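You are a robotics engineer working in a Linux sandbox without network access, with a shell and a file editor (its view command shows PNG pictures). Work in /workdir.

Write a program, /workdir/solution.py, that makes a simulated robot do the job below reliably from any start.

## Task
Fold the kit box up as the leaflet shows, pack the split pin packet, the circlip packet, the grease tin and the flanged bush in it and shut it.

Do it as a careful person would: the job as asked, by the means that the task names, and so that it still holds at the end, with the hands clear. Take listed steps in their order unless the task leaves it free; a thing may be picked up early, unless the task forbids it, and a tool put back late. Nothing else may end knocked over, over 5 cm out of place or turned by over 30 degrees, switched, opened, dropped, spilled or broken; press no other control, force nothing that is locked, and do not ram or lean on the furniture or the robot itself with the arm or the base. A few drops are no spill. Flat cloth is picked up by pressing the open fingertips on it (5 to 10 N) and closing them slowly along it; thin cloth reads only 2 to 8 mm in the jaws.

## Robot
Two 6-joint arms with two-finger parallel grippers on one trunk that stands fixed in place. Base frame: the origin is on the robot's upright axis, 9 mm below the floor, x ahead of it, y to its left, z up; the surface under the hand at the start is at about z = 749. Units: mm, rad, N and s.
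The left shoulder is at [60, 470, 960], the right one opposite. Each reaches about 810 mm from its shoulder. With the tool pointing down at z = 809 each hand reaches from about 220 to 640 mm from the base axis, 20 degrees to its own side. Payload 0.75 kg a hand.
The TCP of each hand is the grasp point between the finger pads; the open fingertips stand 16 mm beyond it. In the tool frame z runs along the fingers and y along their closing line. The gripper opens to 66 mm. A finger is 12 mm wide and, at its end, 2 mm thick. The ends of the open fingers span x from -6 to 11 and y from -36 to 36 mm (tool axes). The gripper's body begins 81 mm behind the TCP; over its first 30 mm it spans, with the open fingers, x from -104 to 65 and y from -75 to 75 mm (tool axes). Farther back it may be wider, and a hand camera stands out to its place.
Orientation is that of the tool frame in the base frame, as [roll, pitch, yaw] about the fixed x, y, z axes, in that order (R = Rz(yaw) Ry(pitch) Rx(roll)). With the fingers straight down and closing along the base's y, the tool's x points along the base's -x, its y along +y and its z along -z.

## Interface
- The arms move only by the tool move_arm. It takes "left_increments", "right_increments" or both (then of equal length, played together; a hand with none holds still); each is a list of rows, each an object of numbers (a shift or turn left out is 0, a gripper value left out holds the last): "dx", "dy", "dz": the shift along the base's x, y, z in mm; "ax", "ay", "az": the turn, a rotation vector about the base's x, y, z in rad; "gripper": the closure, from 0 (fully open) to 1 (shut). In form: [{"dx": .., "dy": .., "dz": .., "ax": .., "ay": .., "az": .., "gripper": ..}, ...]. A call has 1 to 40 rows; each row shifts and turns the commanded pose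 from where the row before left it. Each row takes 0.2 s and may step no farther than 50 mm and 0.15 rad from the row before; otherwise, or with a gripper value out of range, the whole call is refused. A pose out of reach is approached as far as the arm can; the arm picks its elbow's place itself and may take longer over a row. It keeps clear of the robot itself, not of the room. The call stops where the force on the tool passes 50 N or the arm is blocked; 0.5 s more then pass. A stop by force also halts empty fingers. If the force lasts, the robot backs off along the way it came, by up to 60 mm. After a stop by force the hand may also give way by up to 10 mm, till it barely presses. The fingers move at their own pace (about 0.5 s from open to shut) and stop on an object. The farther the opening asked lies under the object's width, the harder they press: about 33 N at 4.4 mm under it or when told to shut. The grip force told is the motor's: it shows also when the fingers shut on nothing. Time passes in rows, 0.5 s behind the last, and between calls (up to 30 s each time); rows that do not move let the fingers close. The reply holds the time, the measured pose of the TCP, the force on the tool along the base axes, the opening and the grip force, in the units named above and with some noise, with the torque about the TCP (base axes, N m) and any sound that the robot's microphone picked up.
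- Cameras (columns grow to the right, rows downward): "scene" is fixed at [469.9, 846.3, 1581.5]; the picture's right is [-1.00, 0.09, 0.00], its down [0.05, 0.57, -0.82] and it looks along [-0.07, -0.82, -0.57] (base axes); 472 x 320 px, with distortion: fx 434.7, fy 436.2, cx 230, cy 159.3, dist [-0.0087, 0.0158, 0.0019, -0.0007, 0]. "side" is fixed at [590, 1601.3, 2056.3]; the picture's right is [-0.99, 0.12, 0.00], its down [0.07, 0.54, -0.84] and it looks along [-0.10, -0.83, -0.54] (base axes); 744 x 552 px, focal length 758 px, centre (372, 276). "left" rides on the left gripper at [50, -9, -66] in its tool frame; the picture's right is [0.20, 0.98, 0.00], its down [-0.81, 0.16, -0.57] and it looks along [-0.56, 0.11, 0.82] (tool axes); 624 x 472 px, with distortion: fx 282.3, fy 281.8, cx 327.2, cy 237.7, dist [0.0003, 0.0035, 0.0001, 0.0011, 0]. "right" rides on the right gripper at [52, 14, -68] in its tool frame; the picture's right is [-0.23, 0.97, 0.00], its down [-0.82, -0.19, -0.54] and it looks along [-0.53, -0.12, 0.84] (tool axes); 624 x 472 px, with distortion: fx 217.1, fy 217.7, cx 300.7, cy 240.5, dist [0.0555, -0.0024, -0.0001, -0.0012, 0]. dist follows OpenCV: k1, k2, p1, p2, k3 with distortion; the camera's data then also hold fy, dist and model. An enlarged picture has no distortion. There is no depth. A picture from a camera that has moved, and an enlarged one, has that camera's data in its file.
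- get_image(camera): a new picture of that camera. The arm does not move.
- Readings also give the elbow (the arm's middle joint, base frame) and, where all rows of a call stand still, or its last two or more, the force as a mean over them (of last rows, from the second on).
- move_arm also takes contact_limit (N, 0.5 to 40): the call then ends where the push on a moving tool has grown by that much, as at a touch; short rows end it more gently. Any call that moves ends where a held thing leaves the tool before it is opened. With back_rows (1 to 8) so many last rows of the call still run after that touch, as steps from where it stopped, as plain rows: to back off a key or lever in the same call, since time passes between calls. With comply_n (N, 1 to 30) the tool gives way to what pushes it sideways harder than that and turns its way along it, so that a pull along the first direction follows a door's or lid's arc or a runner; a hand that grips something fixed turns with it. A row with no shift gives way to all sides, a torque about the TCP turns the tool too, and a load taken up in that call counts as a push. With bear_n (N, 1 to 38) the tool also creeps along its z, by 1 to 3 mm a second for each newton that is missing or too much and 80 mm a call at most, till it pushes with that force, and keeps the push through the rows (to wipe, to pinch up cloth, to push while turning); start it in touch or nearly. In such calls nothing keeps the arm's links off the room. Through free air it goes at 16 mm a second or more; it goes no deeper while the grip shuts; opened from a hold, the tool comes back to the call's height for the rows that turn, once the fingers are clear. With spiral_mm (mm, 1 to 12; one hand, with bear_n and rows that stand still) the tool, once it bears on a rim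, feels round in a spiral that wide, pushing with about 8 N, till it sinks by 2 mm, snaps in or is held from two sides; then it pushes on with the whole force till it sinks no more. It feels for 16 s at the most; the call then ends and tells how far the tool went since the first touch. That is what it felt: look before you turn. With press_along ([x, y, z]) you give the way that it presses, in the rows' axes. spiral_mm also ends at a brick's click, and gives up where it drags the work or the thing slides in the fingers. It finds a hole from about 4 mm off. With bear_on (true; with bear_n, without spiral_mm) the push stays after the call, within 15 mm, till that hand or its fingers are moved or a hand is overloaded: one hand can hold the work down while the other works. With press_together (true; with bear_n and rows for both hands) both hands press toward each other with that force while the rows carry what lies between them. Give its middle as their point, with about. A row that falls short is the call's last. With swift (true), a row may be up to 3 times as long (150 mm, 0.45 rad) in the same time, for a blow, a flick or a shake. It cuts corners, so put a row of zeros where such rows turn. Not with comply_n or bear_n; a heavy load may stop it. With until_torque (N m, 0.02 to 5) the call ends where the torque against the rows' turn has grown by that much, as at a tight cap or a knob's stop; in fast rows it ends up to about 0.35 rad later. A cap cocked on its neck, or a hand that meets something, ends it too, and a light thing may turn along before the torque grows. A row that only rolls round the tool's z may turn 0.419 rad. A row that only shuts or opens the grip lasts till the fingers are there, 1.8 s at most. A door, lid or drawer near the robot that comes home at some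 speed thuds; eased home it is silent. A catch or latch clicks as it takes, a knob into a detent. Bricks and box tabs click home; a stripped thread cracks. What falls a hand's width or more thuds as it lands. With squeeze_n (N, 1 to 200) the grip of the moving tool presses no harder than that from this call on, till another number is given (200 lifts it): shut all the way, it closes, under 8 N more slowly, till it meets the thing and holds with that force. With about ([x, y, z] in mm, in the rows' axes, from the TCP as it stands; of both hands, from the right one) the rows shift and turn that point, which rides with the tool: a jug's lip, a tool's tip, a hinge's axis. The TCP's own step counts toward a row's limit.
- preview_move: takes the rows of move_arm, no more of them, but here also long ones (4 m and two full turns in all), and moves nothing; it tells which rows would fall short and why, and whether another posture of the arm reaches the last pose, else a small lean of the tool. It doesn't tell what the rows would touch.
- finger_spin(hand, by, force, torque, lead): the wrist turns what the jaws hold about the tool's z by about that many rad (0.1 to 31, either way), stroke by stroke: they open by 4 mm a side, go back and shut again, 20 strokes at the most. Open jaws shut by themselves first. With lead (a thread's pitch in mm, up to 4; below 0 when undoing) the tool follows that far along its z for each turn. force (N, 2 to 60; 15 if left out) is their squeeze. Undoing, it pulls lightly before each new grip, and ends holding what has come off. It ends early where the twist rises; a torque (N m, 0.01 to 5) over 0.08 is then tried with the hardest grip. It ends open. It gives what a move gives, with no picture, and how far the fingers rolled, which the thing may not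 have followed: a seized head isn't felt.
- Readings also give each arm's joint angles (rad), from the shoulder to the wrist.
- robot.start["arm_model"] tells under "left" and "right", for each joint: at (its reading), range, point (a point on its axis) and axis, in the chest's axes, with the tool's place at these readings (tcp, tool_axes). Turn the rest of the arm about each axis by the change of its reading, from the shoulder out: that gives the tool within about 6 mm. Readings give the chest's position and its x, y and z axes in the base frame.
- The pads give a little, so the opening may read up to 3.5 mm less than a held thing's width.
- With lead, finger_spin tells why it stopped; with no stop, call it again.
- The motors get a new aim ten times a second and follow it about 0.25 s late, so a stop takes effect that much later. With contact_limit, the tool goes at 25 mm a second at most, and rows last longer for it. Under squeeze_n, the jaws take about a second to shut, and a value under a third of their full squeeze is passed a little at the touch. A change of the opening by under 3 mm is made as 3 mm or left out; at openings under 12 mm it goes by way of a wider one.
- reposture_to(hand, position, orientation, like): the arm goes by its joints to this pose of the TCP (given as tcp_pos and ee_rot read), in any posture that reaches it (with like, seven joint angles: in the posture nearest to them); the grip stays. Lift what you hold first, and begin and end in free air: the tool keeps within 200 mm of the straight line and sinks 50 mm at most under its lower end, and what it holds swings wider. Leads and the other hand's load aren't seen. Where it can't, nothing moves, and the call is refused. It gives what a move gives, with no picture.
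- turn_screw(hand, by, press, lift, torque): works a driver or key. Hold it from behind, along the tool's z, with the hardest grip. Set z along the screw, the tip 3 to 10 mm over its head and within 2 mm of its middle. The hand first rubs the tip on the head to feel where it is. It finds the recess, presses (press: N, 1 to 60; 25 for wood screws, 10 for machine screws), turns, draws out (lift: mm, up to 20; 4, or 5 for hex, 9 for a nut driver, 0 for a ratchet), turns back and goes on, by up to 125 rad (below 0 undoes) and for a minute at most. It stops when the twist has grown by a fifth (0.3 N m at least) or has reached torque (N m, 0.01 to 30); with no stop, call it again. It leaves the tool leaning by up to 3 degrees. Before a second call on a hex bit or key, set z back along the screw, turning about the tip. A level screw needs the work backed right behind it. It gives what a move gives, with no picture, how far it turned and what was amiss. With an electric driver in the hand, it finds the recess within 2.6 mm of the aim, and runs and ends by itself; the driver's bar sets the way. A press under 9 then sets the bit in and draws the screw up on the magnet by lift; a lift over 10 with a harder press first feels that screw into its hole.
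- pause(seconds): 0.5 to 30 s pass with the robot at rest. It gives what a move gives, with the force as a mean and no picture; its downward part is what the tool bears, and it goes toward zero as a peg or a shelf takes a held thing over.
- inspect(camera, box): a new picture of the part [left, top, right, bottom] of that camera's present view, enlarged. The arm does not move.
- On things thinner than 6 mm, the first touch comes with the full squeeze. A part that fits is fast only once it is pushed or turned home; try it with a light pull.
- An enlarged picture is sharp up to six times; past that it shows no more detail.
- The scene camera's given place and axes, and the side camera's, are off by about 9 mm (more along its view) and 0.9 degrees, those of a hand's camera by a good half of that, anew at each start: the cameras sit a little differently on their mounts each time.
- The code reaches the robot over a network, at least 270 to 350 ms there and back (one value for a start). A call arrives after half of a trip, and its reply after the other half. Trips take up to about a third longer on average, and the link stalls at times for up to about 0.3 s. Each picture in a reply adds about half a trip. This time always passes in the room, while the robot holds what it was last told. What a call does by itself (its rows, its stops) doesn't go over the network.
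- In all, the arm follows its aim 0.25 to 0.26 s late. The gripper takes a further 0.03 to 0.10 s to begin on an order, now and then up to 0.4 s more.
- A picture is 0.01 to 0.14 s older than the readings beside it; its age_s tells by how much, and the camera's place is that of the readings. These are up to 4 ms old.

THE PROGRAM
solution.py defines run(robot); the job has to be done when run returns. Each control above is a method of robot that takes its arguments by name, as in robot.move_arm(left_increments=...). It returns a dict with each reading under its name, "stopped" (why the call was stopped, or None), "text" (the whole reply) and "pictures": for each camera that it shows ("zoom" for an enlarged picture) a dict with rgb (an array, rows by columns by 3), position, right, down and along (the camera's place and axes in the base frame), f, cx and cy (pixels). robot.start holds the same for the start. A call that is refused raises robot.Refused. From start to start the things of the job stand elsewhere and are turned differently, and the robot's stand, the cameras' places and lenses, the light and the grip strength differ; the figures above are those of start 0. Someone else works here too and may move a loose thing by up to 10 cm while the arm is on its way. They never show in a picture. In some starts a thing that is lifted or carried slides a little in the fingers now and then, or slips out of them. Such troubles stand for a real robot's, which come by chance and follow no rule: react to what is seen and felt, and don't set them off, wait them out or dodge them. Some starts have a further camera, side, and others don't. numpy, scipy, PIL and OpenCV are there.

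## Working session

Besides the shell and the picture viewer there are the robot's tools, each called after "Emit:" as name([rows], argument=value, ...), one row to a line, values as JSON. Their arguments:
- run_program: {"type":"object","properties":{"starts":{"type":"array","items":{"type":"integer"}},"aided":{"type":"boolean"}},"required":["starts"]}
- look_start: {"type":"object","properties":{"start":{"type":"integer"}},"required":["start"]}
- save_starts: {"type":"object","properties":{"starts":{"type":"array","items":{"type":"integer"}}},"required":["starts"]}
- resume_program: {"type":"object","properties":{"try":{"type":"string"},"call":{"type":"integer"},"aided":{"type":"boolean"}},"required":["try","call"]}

Start 0 reads:
t: 0.0
left_tcp_pos: [395.2, 130.5, 953.8]
left_ee_rot: [3.127, -0.012, 3.137]
left_force: [0.1, -0.4, 0.4]
left_wrist_torque: [0.02, -0.01, 0.0]
left_gripper_width: 66.0
left_grasp_force: 0.0
left_joint angles: [0.792, 0.454, 0.0, 1.285, 0.0, 1.422, 0.787]
left_elbow: [190.0, 338.2, 1203.9]
right_tcp_pos: [341.5, -240.0, 1008.0]
right_ee_rot: [-3.133, -0.009, -3.138]
right_force: [0.5, 0.8, 0.2]
right_wrist_torque: [-0.03, 0.0, 0.0]
right_gripper_width: 66.0
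right_grasp_force: 0.0
right_joint angles: [0.686, 0.037, 0.0, 1.702, 0.0, 1.417, 0.682]
right_elbow: [115.2, -425.0, 1257.9]
chest position: [-0.1, 0.1, 960.0]
chest axes: [[1.0, 0.0002, 0.0], [-0.0002, 1.0, 0.0], [0.0, 0.0, 1.0]]
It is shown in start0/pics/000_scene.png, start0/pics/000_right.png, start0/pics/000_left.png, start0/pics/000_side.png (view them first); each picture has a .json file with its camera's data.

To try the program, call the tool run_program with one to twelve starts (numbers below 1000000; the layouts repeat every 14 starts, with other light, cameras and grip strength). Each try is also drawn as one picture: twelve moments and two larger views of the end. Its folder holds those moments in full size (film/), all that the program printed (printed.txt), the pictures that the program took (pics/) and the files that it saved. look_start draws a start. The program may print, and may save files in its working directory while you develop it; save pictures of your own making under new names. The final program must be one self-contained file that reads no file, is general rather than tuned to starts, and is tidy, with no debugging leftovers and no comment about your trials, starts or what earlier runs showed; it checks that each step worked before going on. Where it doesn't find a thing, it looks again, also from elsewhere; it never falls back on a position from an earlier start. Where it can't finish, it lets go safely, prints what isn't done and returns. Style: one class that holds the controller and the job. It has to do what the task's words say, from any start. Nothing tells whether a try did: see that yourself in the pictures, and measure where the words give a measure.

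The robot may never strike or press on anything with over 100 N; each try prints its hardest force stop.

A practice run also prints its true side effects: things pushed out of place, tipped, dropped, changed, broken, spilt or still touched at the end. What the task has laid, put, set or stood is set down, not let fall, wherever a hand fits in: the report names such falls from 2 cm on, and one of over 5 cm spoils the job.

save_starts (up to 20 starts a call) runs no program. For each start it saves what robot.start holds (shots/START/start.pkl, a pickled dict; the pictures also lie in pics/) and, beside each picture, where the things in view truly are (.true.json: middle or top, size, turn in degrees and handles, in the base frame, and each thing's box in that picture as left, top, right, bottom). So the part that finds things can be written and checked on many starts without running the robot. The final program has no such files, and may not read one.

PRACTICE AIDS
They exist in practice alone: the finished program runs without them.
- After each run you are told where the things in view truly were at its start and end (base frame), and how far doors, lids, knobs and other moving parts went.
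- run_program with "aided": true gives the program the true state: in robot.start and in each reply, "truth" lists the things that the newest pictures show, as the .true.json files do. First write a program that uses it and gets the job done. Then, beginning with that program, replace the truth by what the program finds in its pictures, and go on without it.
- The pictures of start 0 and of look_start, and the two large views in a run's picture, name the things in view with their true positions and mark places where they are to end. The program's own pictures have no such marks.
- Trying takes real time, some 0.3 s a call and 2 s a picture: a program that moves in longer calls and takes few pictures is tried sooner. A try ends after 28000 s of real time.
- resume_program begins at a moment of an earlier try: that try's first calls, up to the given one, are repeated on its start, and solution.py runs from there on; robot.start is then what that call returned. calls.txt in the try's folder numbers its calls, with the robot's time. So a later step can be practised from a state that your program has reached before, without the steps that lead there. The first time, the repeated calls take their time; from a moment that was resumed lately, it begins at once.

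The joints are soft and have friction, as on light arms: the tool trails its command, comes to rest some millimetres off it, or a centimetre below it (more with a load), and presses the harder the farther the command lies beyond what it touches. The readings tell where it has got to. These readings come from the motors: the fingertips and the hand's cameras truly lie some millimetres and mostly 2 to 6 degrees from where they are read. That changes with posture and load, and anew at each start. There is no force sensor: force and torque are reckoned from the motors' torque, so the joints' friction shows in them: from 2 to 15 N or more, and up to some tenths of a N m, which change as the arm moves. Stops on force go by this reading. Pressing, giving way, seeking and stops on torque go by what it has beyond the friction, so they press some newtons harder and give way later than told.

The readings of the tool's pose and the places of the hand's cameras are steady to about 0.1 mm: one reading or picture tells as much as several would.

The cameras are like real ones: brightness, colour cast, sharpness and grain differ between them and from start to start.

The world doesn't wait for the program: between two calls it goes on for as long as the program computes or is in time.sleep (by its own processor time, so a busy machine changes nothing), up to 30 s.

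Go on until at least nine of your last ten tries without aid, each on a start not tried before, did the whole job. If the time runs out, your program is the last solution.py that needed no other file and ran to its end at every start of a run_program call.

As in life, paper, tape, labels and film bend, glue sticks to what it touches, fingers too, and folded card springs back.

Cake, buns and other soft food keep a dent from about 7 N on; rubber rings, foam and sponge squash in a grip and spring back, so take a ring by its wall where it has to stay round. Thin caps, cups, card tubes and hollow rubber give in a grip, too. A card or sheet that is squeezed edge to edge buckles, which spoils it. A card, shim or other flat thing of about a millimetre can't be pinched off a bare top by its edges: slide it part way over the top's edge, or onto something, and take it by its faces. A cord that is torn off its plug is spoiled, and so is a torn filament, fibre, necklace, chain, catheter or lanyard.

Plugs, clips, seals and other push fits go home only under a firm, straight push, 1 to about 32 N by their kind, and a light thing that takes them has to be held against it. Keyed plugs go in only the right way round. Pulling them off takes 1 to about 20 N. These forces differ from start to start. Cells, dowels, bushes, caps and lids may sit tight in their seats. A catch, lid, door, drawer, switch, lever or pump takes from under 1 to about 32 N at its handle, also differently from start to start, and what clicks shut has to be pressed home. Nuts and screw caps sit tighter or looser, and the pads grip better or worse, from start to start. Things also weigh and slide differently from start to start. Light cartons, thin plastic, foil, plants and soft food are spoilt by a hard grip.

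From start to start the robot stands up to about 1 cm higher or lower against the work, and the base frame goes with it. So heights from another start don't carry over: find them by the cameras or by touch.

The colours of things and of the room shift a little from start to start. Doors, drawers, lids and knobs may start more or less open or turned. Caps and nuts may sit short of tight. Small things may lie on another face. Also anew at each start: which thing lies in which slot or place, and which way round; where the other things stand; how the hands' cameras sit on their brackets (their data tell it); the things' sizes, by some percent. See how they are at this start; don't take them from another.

```bash
cd /workdir && ls -laR . | head -50 && cat start0/pics/*.json
```

```text
.:
total 16
drwxr-xr-x  4 agent agent 4096 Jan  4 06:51 .
drwxr-xr-x 22 root  root  4096 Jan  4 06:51 ..
drwxr-xr-x  2 agent agent 4096 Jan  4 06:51 pics
drwxr-xr-x  3 agent agent 4096 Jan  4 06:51 start0

./pics:
total 8
drwxr-xr-x 2 agent agent 4096 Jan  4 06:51 .
drwxr-xr-x 4 agent agent 4096 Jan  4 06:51 ..

./start0:
total 12
drwxr-xr-x 3 agent agent 4096 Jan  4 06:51 .
drwxr-xr-x 4 agent agent 4096 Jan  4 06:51 ..
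drwxr-xr-x 2 agent agent 4096 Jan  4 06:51 pics

./start0/pics:
total 1460
drwxr-xr-x 2 agent agent   4096 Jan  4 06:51 .
drwxr-xr-x 3 agent agent   4096 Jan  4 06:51 ..
-rw-r--r-- 1 agent agent    272 Jan  1  1970 000_left.json
-rw-r--r-- 1 agent agent 305021 Jan  1  1970 000_left.png
-rw-r--r-- 1 agent agent    278 Jan  1  1970 000_right.json
-rw-r--r-- 1 agent agent 352063 Jan  1  1970 000_right.png
-rw-r--r-- 1 agent agent    275 Jan  1  1970 000_scene.json
-rw-r--r-- 1 agent agent 262483 Jan  1  1970 000_scene.png
-rw-r--r-- 1 agent agent    197 Jan  1  1970 000_side.json
-rw-r--r-- 1 agent agent 543532 Jan  1  1970 000_side.png
{"position": [346.1, 121.1, 1019.6], "right": [-0.1896, 0.9818, 0.0146], "down": [0.8155, 0.1492, 0.5592], "along": [0.5468, 0.1179, -0.829], "f": 282.3, "cx": 327.2, "cy": 237.7, "fy": 281.8, "dist": [0.0003, 0.0035, 0.0001, 0.0011, 0], "model": "radial", "age_s": 0.031}{"position": [290.2, -224.9, 1075.1], "right": [0.2232, 0.9747, -0.0134], "down": [0.825, -0.1816, 0.5351], "along": [0.5191, -0.1305, -0.8447], "f": 217.1, "cx": 300.7, "cy": 240.5, "fy": 217.7, "dist": [0.0555, -0.0024, -0.0001, -0.0012, 0], "model": "radial", "age_s": 0.031}{"position": [469.9, 846.3, 1581.5], "right": [-0.9963, 0.0864, 0.0], "down": [0.0491, 0.5662, -0.8228], "along": [-0.0711, -0.8197, -0.5683], "f": 434.7, "cx": 230.0, "cy": 159.3, "fy": 436.2, "dist": [-0.0087, 0.0158, 0.0019, -0.0007, 0], "model": "radial", "age_s": 0.093}{"position": [590.0, 1601.3, 2056.3], "right": [-0.9928, 0.1202, 0.0], "down": [0.0654, 0.5406, -0.8387], "along": [-0.1008, -0.8326, -0.5446], "f": 758.3, "cx": 372.0, "cy": 276.0, "age_s": 0.058}
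```

View /workdir/start0/pics/000_scene.png

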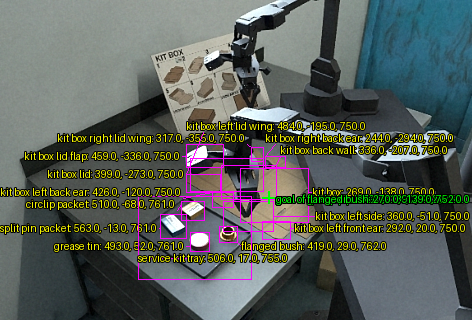

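View /workdir/start0/pics/000_right.png

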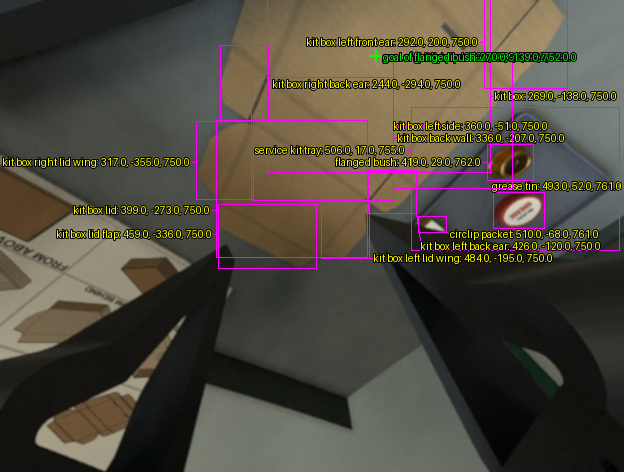

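View /workdir/start0/pics/000_left.png

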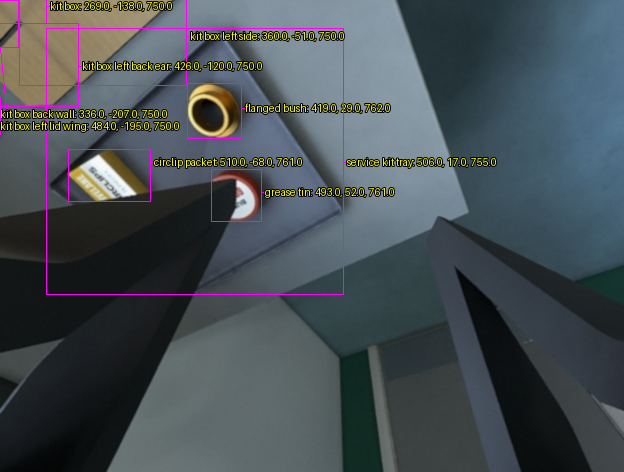

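View /workdir/start0/pics/000_side.png

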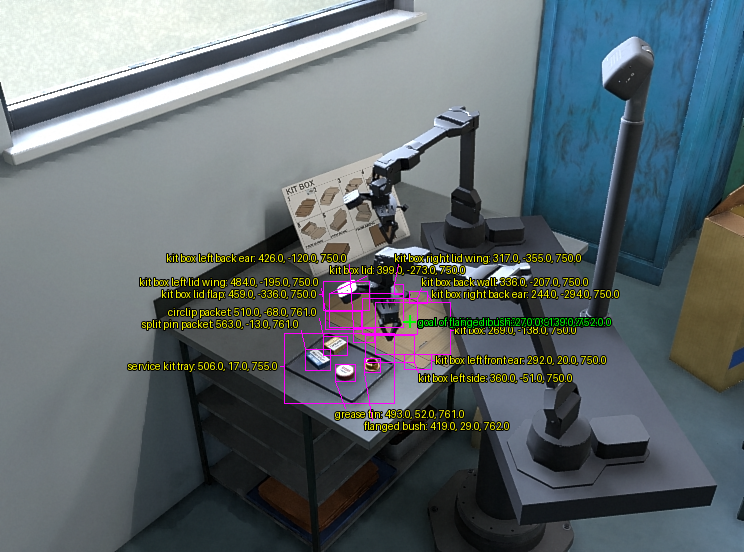

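Emit:
save_starts(starts=[0,1,2,3,4,5,6,7,8,9,10,11,12,13])

```text
shots/0: start.pkl, pics/000_scene.true.json, pics/000_right.true.json, pics/000_left.true.json, pics/000_side.true.json
shots/1: start.pkl, pics/000_scene.true.json, pics/000_right.true.json, pics/000_left.true.json, pics/000_side.true.json
shots/2: start.pkl, pics/000_scene.true.json, pics/000_right.true.json, pics/000_left.true.json, pics/000_side.true.json
shots/3: start.pkl, pics/000_scene.true.json, pics/000_right.true.json, pics/000_left.true.json, pics/000_side.true.json
shots/4: start.pkl, pics/000_scene.true.json, pics/000_right.true.json, pics/000_left.true.json, pics/000_side.true.json
shots/5: start.pkl, pics/000_scene.true.json, pics/000_right.true.json, pics/000_left.true.json, pics/000_side.true.json
shots/6: start.pkl, pics/000_scene.true.json, pics/000_right.true.json, pics/000_left.true.json, pics/000_side.true.json
shots/7: start.pkl, pics/000_scene.true.json, pics/000_right.true.json, pics/000_left.true.json, pics/000_side.true.json
shots/8: start.pkl, pics/000_scene.true.json, pics/000_right.true.json, pics/000_left.true.json, pics/000_side.true.json
shots/9: start.pkl, pics/000_scene.true.json, pics/000_right.true.json, pics/000_left.true.json, pics/000_side.true.json
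shots/10: start.pkl, pics/000_scene.true.json, pics/000_right.true.json, pics/000_left.true.json, pics/000_side.true.json
shots/11: start.pkl, pics/000_scene.true.json, pics/000_right.true.json, pics/000_left.true.json, pics/000_side.true.json
shots/12: start.pkl, pics/000_scene.true.json, pics/000_right.true.json, pics/000_left.true.json, pics/000_side.true.json
shots/13: start.pkl, pics/000_scene.true.json, pics/000_right.true.json, pics/000_left.true.json, pics/000_side.true.json
```

```bash
cd /workdir && ls -R shots | head -40; nproc; free -g; python3 -c "import cv2, scipy, numpy; print(cv2.__version__, scipy.__version__, numpy.__version__)"; python3 --version; pip list 2>/dev/null
```

```text
shots:
0
1
10
11
12
13
2
3
4
5
6
7
8
9

shots/0:
pics
start.pkl

shots/0/pics:
000_left.json
000_left.png
000_left.true.json
000_right.json
000_right.png
000_right.true.json
000_scene.json
000_scene.png
000_scene.true.json
000_side.json
000_side.png
000_side.true.json

shots/1:
pics
start.pkl

shots/1/pics:
000_left.json
2
               total        used        free      shared  buff/cache   available
Mem:               3           0           3           0           0           3
Swap:              0           0           0
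4.12.0 1.16.1 2.3.5
Python 3.13.15
```

```bash
cd /workdir && python3 -c "
import pickle,json
d=pickle.load(open('shots/0/start.pkl','rb'))
for k,v in d.items():
    if k=='pictures':
        for c,p in v.items():
            print(c,{a:(b if a!='rgb' else b.shape) for a,b in p.items()})
    else: print(k,':',v)
"; cat shots/0/pics/000_side.true.json; echo; cat shots/0/pics/000_right.true.json
```

```text
stopped : None
text : t: 0.0
left_tcp_pos: [395.2, 130.5, 953.8]
left_ee_rot: [3.127, -0.012, 3.137]
left_force: [0.1, -0.4, 0.4]
left_wrist_torque: [0.02, -0.01, 0.0]
left_gripper_width: 66.0
left_grasp_force: 0.0
left_joint angles: [0.792, 0.454, 0.0, 1.285, 0.0, 1.422, 0.787]
left_elbow: [190.0, 338.2, 1203.9]
right_tcp_pos: [341.5, -240.0, 1008.0]
right_ee_rot: [-3.133, -0.009, -3.138]
right_force: [0.5, 0.8, 0.2]
right_wrist_torque: [-0.03, 0.0, 0.0]
right_gripper_width: 66.0
right_grasp_force: 0.0
right_joint angles: [0.686, 0.037, 0.0, 1.702, 0.0, 1.417, 0.682]
right_elbow: [115.2, -425.0, 1257.9]
chest position: [-0.1, 0.1, 960.0]
chest axes: [[1.0, 0.0002, 0.0], [-0.0002, 1.0, 0.0], [0.0, 0.0, 1.0]]
t : 0.0
left_tcp_pos : [395.2, 130.5, 953.8]
left_ee_rot : [3.127, -0.012, 3.137]
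left_force : [0.1, -0.4, 0.4]
left_wrist_torque : [0.02, -0.01, 0.0]
left_gripper_width : 66.0
left_grasp_force : 0.0
left_joint angles : [0.792, 0.454, 0.0, 1.285, 0.0, 1.422, 0.787]
left_elbow : [190.0, 338.2, 1203.9]
right_tcp_pos : [341.5, -240.0, 1008.0]
right_ee_rot : [-3.133, -0.009, -3.138]
right_force : [0.5, 0.8, 0.2]
right_wrist_torque : [-0.03, 0.0, 0.0]
right_gripper_width : 66.0
right_grasp_force : 0.0
right_joint angles : [0.686, 0.037, 0.0, 1.702, 0.0, 1.417, 0.682]
right_elbow : [115.2, -425.0, 1257.9]
chest position : [-0.1, 0.1, 960.0]
chest axes : [[1.0, 0.0002, 0.0], [-0.0002, 1.0, 0.0], [0.0, 0.0, 1.0]]
scene {'position': array([ 469.9,  846.3, 1581.5]), 'right': array([-0.9963,  0.0864,  0.    ]), 'down': array([ 0.0491,  0.5662, -0.8228]), 'along': array([-0.0711, -0.8197, -0.5683]), 'f': 434.7, 'cx': 230.0, 'cy': 159.3, 'fy': 436.2, 'dist': array([-0.0087,  0.0158,  0.0019, -0.0007,  0.    ]), 'model': 'radial', 'age_s': 0.093, 'rgb': (320, 472, 3)}
right {'position': array([ 290.2, -224.9, 1075.1]), 'right': array([ 0.2232,  0.9747, -0.0134]), 'down': array([ 0.825 , -0.1816,  0.5351]), 'along': array([ 0.5191, -0.1305, -0.8447]), 'f': 217.1, 'cx': 300.7, 'cy': 240.5, 'fy': 217.7, 'dist': array([ 0.0555, -0.0024, -0.0001, -0.0012,  0.    ]), 'model': 'radial', 'age_s': 0.031, 'rgb': (472, 624, 3)}
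left {'position': array([ 346.1,  121.1, 1019.6]), 'right': array([-0.1896,  0.9818,  0.0146]), 'down': array([0.8155, 0.1492, 0.5592]), 'along': array([ 0.5468,  0.1179, -0.829 ]), 'f': 282.3, 'cx': 327.2, 'cy': 237.7, 'fy': 281.8, 'dist': array([0.0003, 0.0035, 0.0001, 0.0011, 0.    ]), 'model': 'radial', 'age_s': 0.031, 'rgb': (472, 624, 3)}
side {'position': array([ 590. , 1601.3, 2056.3]), 'right': array([-0.9928,  0.1202,  0.    ]), 'down': array([ 0.0654,  0.5406, -0.8387]), 'along': array([-0.1008, -0.8326, -0.5446]), 'f': 758.3, 'cx': 372.0, 'cy': 276.0, 'age_s': 0.058, 'rgb': (552, 744, 3)}
arm_model : {'left': {'at': [0.79203, 0.45379, 0.0, 1.28456, -0.00052, 1.42244, 0.78679], 'range': [[-3.05433, 3.05433], [-1.81514, 1.22173], [0.0, 0.0], [0.03491, 3.10669], [-3.05433, 3.05433], [-1.8326, 2.19911], [-3.05433, 3.05433]], 'point': [[60.0, 470.0, -48.1], [60.0, 470.0, 0.0], [60.0, 470.0, 0.0], [189.9, 338.3, 243.5], [328.5, 197.9, 210.2], [397.7, 127.7, 193.5], [396.3, 129.2, 88.8]], 'axis': [[0.0, 0.0, -1.0], [0.7118, 0.7023, 0.0], [0.0, 0.0, 0.0], [0.7118, 0.7023, 0.0], [-0.6925, 0.7019, 0.1667], [0.7119, 0.7023, 0.0006], [0.013, -0.014, 0.9998]], 'slides': [False, False, False, False, False, False, False], 'tcp': [395.2, 130.5, -6.2], 'tool_axes': [[-0.9999, 0.0046, 0.0123], [0.0047, 0.9999, 0.014], [-0.0122, 0.014, -0.9998]]}, 'right': {'at': [0.68522, 0.0363, 0.0, 1.70135, -0.00017, 1.41721, 0.68173], 'range': [[-3.05433, 3.05433], [-1.81514, 1.22173], [0.0, 0.0], [0.03491, 3.10669], [-3.05433, 3.05433], [-1.8326, 2.19911], [-3.05433, 3.05433]], 'point': [[60.0, -470.0, -48.0], [60.0, -470.0, 0.0], [60.0, -470.0, 0.0], [114.5, -425.5, 297.6], [267.2, -300.6, 264.4], [343.5, -238.2, 247.9], [342.5, -239.1, 143.1]], 'axis': [[0.0, 0.0, 1.0], [-0.6329, 0.7742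, 0.0], [0.0, 0.0, 0.0], [-0.6329, 0.7742, 0.0], [0.7635, 0.6241, -0.166], [-0.6329, 0.7742, -0.0002], [-0.0101, -0.0085, -0.9999]], 'slides': [False, False, False, False, False, False, False], 'tcp': [341.6, -239.9, 48.1], 'tool_axes': [[-1.0, -0.0027, 0.0094], [-0.0028, 1.0, -0.0085], [-0.0093, -0.0085, -0.9999]]}}
{"time_s": 0.0, "things": [{"name": "kit box", "centre": [269.0, -138.0, 750.0], "size": [203.0, 143.0, 3.0], "yaw": -136.0, "tilt": 0, "foot_top_z": [749.0, 752.0], "box": [375, 302, 450, 354]}, {"name": "split pin packet", "centre": [563.0, -13.0, 761.0], "size": [64.0, 39.0, 17.0], "yaw": -57.0, "tilt": 0, "foot_top_z": [752.0, 770.0], "box": [305, 349, 330, 370]}, {"name": "kit box inside", "top": [270.0, -139.0, 752.0], "size": [176.0, 106.0], "yaw": -136.0}, {"name": "circlip packet", "centre": [510.0, -68.0, 761.0], "size": [51.0, 43.0, 17.0], "yaw": -140.0, "tilt": 0, "foot_top_z": [752.0, 769.0], "box": [323, 336, 347, 355]}, {"name": "grease tin", "centre": [493.0, 52.0, 761.0], "size": [51.0, 51.0, 17.0], "yaw": -48.0, "tilt": 0, "foot_top_z": [752.0, 769.0], "box": [335, 364, 355, 381]}, {"name": "flanged bush", "centre": [419.0, 29.0, 762.0], "size": [44.0, 44.0, 19.0], "yaw": 90.0, "tilt": 0, "foot_top_z": [752.0, 772.0], "box": [364, 358, 380, 372]}, {"name": "kit box left front ear", "centre": [292.0, 20.0, 750.0], "handles": [[270.0, 29.0, 750.0]], "moves": "turns", "axis": [0.72, 0.69, 0.0], "pivot": [313.0, -1.0, 750.0], "now": -0.0, "shut_open": [90.0, 0.0], "box": [404, 354, 431, 369]}, {"name": "service kit tray", "centre": [506.0, 17.0, 755.0], "size": [187.0, 237.0, 13.0], "yaw": -134.0, "tilt": 0, "foot_top_z": [749.0, 762.0], "box": [284, 333, 394, 403]}, {"name": "kit box back wall", "centre": [336.0, -207.0, 750.0], "moves": "turns",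 "axis": [-0.72, -0.69, 0.0], "pivot": [319.0, -190.0, 750.0], "now": -0.0, "shut_open": [90.0, 0.0], "box": [362, 298, 417, 334]}, {"name": "kit box lid", "centre": [399.0, -273.0, 750.0], "moves": "turns", "axis": [-0.72, -0.69, 0.0], "pivot": [352.0, -225.0, 750.0], "now": 0.0, "shut_open": [90.0, 0.0], "box": [329, 293, 403, 327]}, {"name": "kit box left side", "centre": [360.0, -51.0, 750.0], "moves": "turns", "axis": [0.69, -0.72, 0.0], "pivot": [342.0, -68.0, 750.0], "now": 0.0, "shut_open": [90.0, 0.0], "box": [365, 335, 414, 362]}, {"name": "kit box right back ear", "centre": [244.0, -294.0, 750.0], "handles": [[262.0, -306.0, 750.0]], "moves": "turns", "axis": [-0.72, -0.69, 0.0], "pivot": [225.0, -275.0, 750.0], "now": 0.0, "shut_open": [90.0, 0.0], "box": [409, 291, 427, 303]}, {"name": "kit box right lid wing", "centre": [317.0, -355.0, 750.0], "handles": [[315.0, -373.0, 750.0]], "moves": "turns", "axis": [-0.69, 0.72, 0.0], "pivot": [329.0, -340.0, 750.0], "now": 0.0, "shut_open": [90.0, 0.0], "box": [394, 284, 403, 294]}, {"name": "kit box left back ear", "centre": [426.0, -120.0, 750.0], "handles": [[434.0, -142.0, 750.0]], "moves": "turns", "axis": [-0.72, -0.69, 0.0], "pivot": [408.0, -99.0, 750.0], "now": 0.0, "shut_open": [90.0, 0.0], "box": [353, 328, 374, 342]}, {"name": "kit box lid flap", "centre": [459.0, -336.0, 750.0], "handles": [[467.0, -345.0, 750.0]], "moves": "turns", "axis": [-0.72, -0.69, 0.0], "pivot": [445.0, -321.0, 750.0], "now": 0.0, "shut_open": [90.0, 0.0], "box": [323, 281, 369, 310]}, {"name": "kit box left lid wing", "centre": [484.0, -195.0, 750.0], "handles": [[502.0, -193.0, 750.0]], "moves": "turns", "axis": [0.69, -0.72, 0.0], "pivot": [469.0, -206.0, 750.0], "now": 0.0, "shut_open": [90.0, 0.0], "box": [325, 311, 361, 329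]}]}
{"time_s": 0.0, "things": [{"name": "kit box", "centre": [269.0, -138.0, 750.0], "size": [203.0, 143.0, 3.0], "yaw": -136.0, "tilt": 0, "foot_top_z": [749.0, 752.0], "box": [267, -7, 490, 172]}, {"name": "split pin packet", "centre": [563.0, -13.0, 761.0], "size": [64.0, 39.0, 17.0], "yaw": -57.0, "tilt": 0, "foot_top_z": [752.0, 770.0]}, {"name": "kit box inside", "top": [270.0, -139.0, 752.0], "size": [176.0, 106.0], "yaw": -136.0}, {"name": "circlip packet", "centre": [510.0, -68.0, 761.0], "size": [51.0, 43.0, 17.0], "yaw": -140.0, "tilt": 0, "foot_top_z": [752.0, 769.0], "box": [418, 216, 446, 232]}, {"name": "grease tin", "centre": [493.0, 52.0, 761.0], "size": [51.0, 51.0, 17.0], "yaw": -48.0, "tilt": 0, "foot_top_z": [752.0, 769.0], "box": [493, 192, 544, 228]}, {"name": "flanged bush", "centre": [419.0, 29.0, 762.0], "size": [44.0, 44.0, 19.0], "yaw": 90.0, "tilt": 0, "foot_top_z": [752.0, 772.0], "box": [487, 144, 533, 180]}, {"name": "kit box left front ear", "centre": [292.0, 20.0, 750.0], "handles": [[270.0, 29.0, 750.0]], "moves": "turns", "axis": [0.72, 0.69, 0.0], "pivot": [313.0, -1.0, 750.0], "now": -0.0, "shut_open": [90.0, 0.0], "box": [484, -9, 567, 88]}, {"name": "service kit tray", "centre": [506.0, 17.0, 755.0], "size": [187.0, 237.0, 13.0], "yaw": -134.0, "tilt": 0, "foot_top_z": [749.0, 762.0], "box": [411, 107, 619, 250]}, {"name": "kit box back wall", "centre": [336.0, -207.0, 750.0], "moves": "turns", "axis": [-0.72, -0.69, 0.0], "pivot": [319.0, -190.0, 750.0], "now": -0.0, "shut_open": [90.0, 0.0], "box": [251, 77, 393, 200]}, {"name": "kit box lid", "centre": [399.0, -273.0, 750.0], "moves": "turns", "axis": [-0.72, -0.69, 0.0], "pivot": [352.0, -225.0, 750.0], "now": 0.0, "shut_open": [90.0, 0.0], "box": [216, 120, 367, 257]}, {"name":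 "kit box left side", "centre": [360.0, -51.0, 750.0], "moves": "turns", "axis": [0.69, -0.72, 0.0], "pivot": [342.0, -68.0, 750.0], "now": 0.0, "shut_open": [90.0, 0.0], "box": [393, 60, 512, 188]}, {"name": "kit box right back ear", "centre": [244.0, -294.0, 750.0], "handles": [[262.0, -306.0, 750.0]], "moves": "turns", "axis": [-0.72, -0.69, 0.0], "pivot": [225.0, -275.0, 750.0], "now": 0.0, "shut_open": [90.0, 0.0], "box": [220, 45, 268, 120]}, {"name": "kit box right lid wing", "centre": [317.0, -355.0, 750.0], "handles": [[315.0, -373.0, 750.0]], "moves": "turns", "axis": [-0.69, 0.72, 0.0], "pivot": [329.0, -340.0, 750.0], "now": 0.0, "shut_open": [90.0, 0.0], "box": [196, 121, 253, 199]}, {"name": "kit box left back ear", "centre": [426.0, -120.0, 750.0], "handles": [[434.0, -142.0, 750.0]], "moves": "turns", "axis": [-0.72, -0.69, 0.0], "pivot": [408.0, -99.0, 750.0], "now": 0.0, "shut_open": [90.0, 0.0], "box": [368, 170, 416, 213]}, {"name": "kit box lid flap", "centre": [459.0, -336.0, 750.0], "handles": [[467.0, -345.0, 750.0]], "moves": "turns", "axis": [-0.72, -0.69, 0.0], "pivot": [445.0, -321.0, 750.0], "now": 0.0, "shut_open": [90.0, 0.0], "box": [218, 204, 316, 268]}, {"name": "kit box left lid wing", "centre": [484.0, -195.0, 750.0], "handles": [[502.0, -193.0, 750.0]], "moves": "turns", "axis": [0.69, -0.72, 0.0], "pivot": [469.0, -206.0, 750.0], "now": 0.0, "shut_open": [90.0, 0.0], "box": [321, 201, 369, 258]}]}
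```

```bash
cd /workdir && mkdir -p tmp && python3 -c "
from PIL import Image
for cam,n in (('scene',4),('side',3)):
    ims=[Image.open(f'shots/{i}/pics/000_{cam}.png') for i in range(14)]
    print([im.size for im in ims])
    w=max(i.size[0] for i in ims);h=max(i.size[1] for i in ims)
    W=Image.new('RGB',(w*n,h*((14+n-1)//n)))
    for i,im in enumerate(ims): W.paste(im,((i%n)*w,(i//n)*h))
    W.save(f'tmp/all_{cam}.png')
"
```

```text
[(472, 320), (472, 320), (472, 320), (472, 320), (472, 320), (472, 320), (472, 320), (472, 320), (472, 320), (472, 320), (472, 320), (472, 320), (472, 320), (472, 320)]
[(744, 552), (744, 552), (744, 552), (744, 552), (744, 552), (744, 552), (744, 552), (744, 552), (744, 552), (744, 552), (744, 552), (744, 552), (744, 552), (744, 552)]
```

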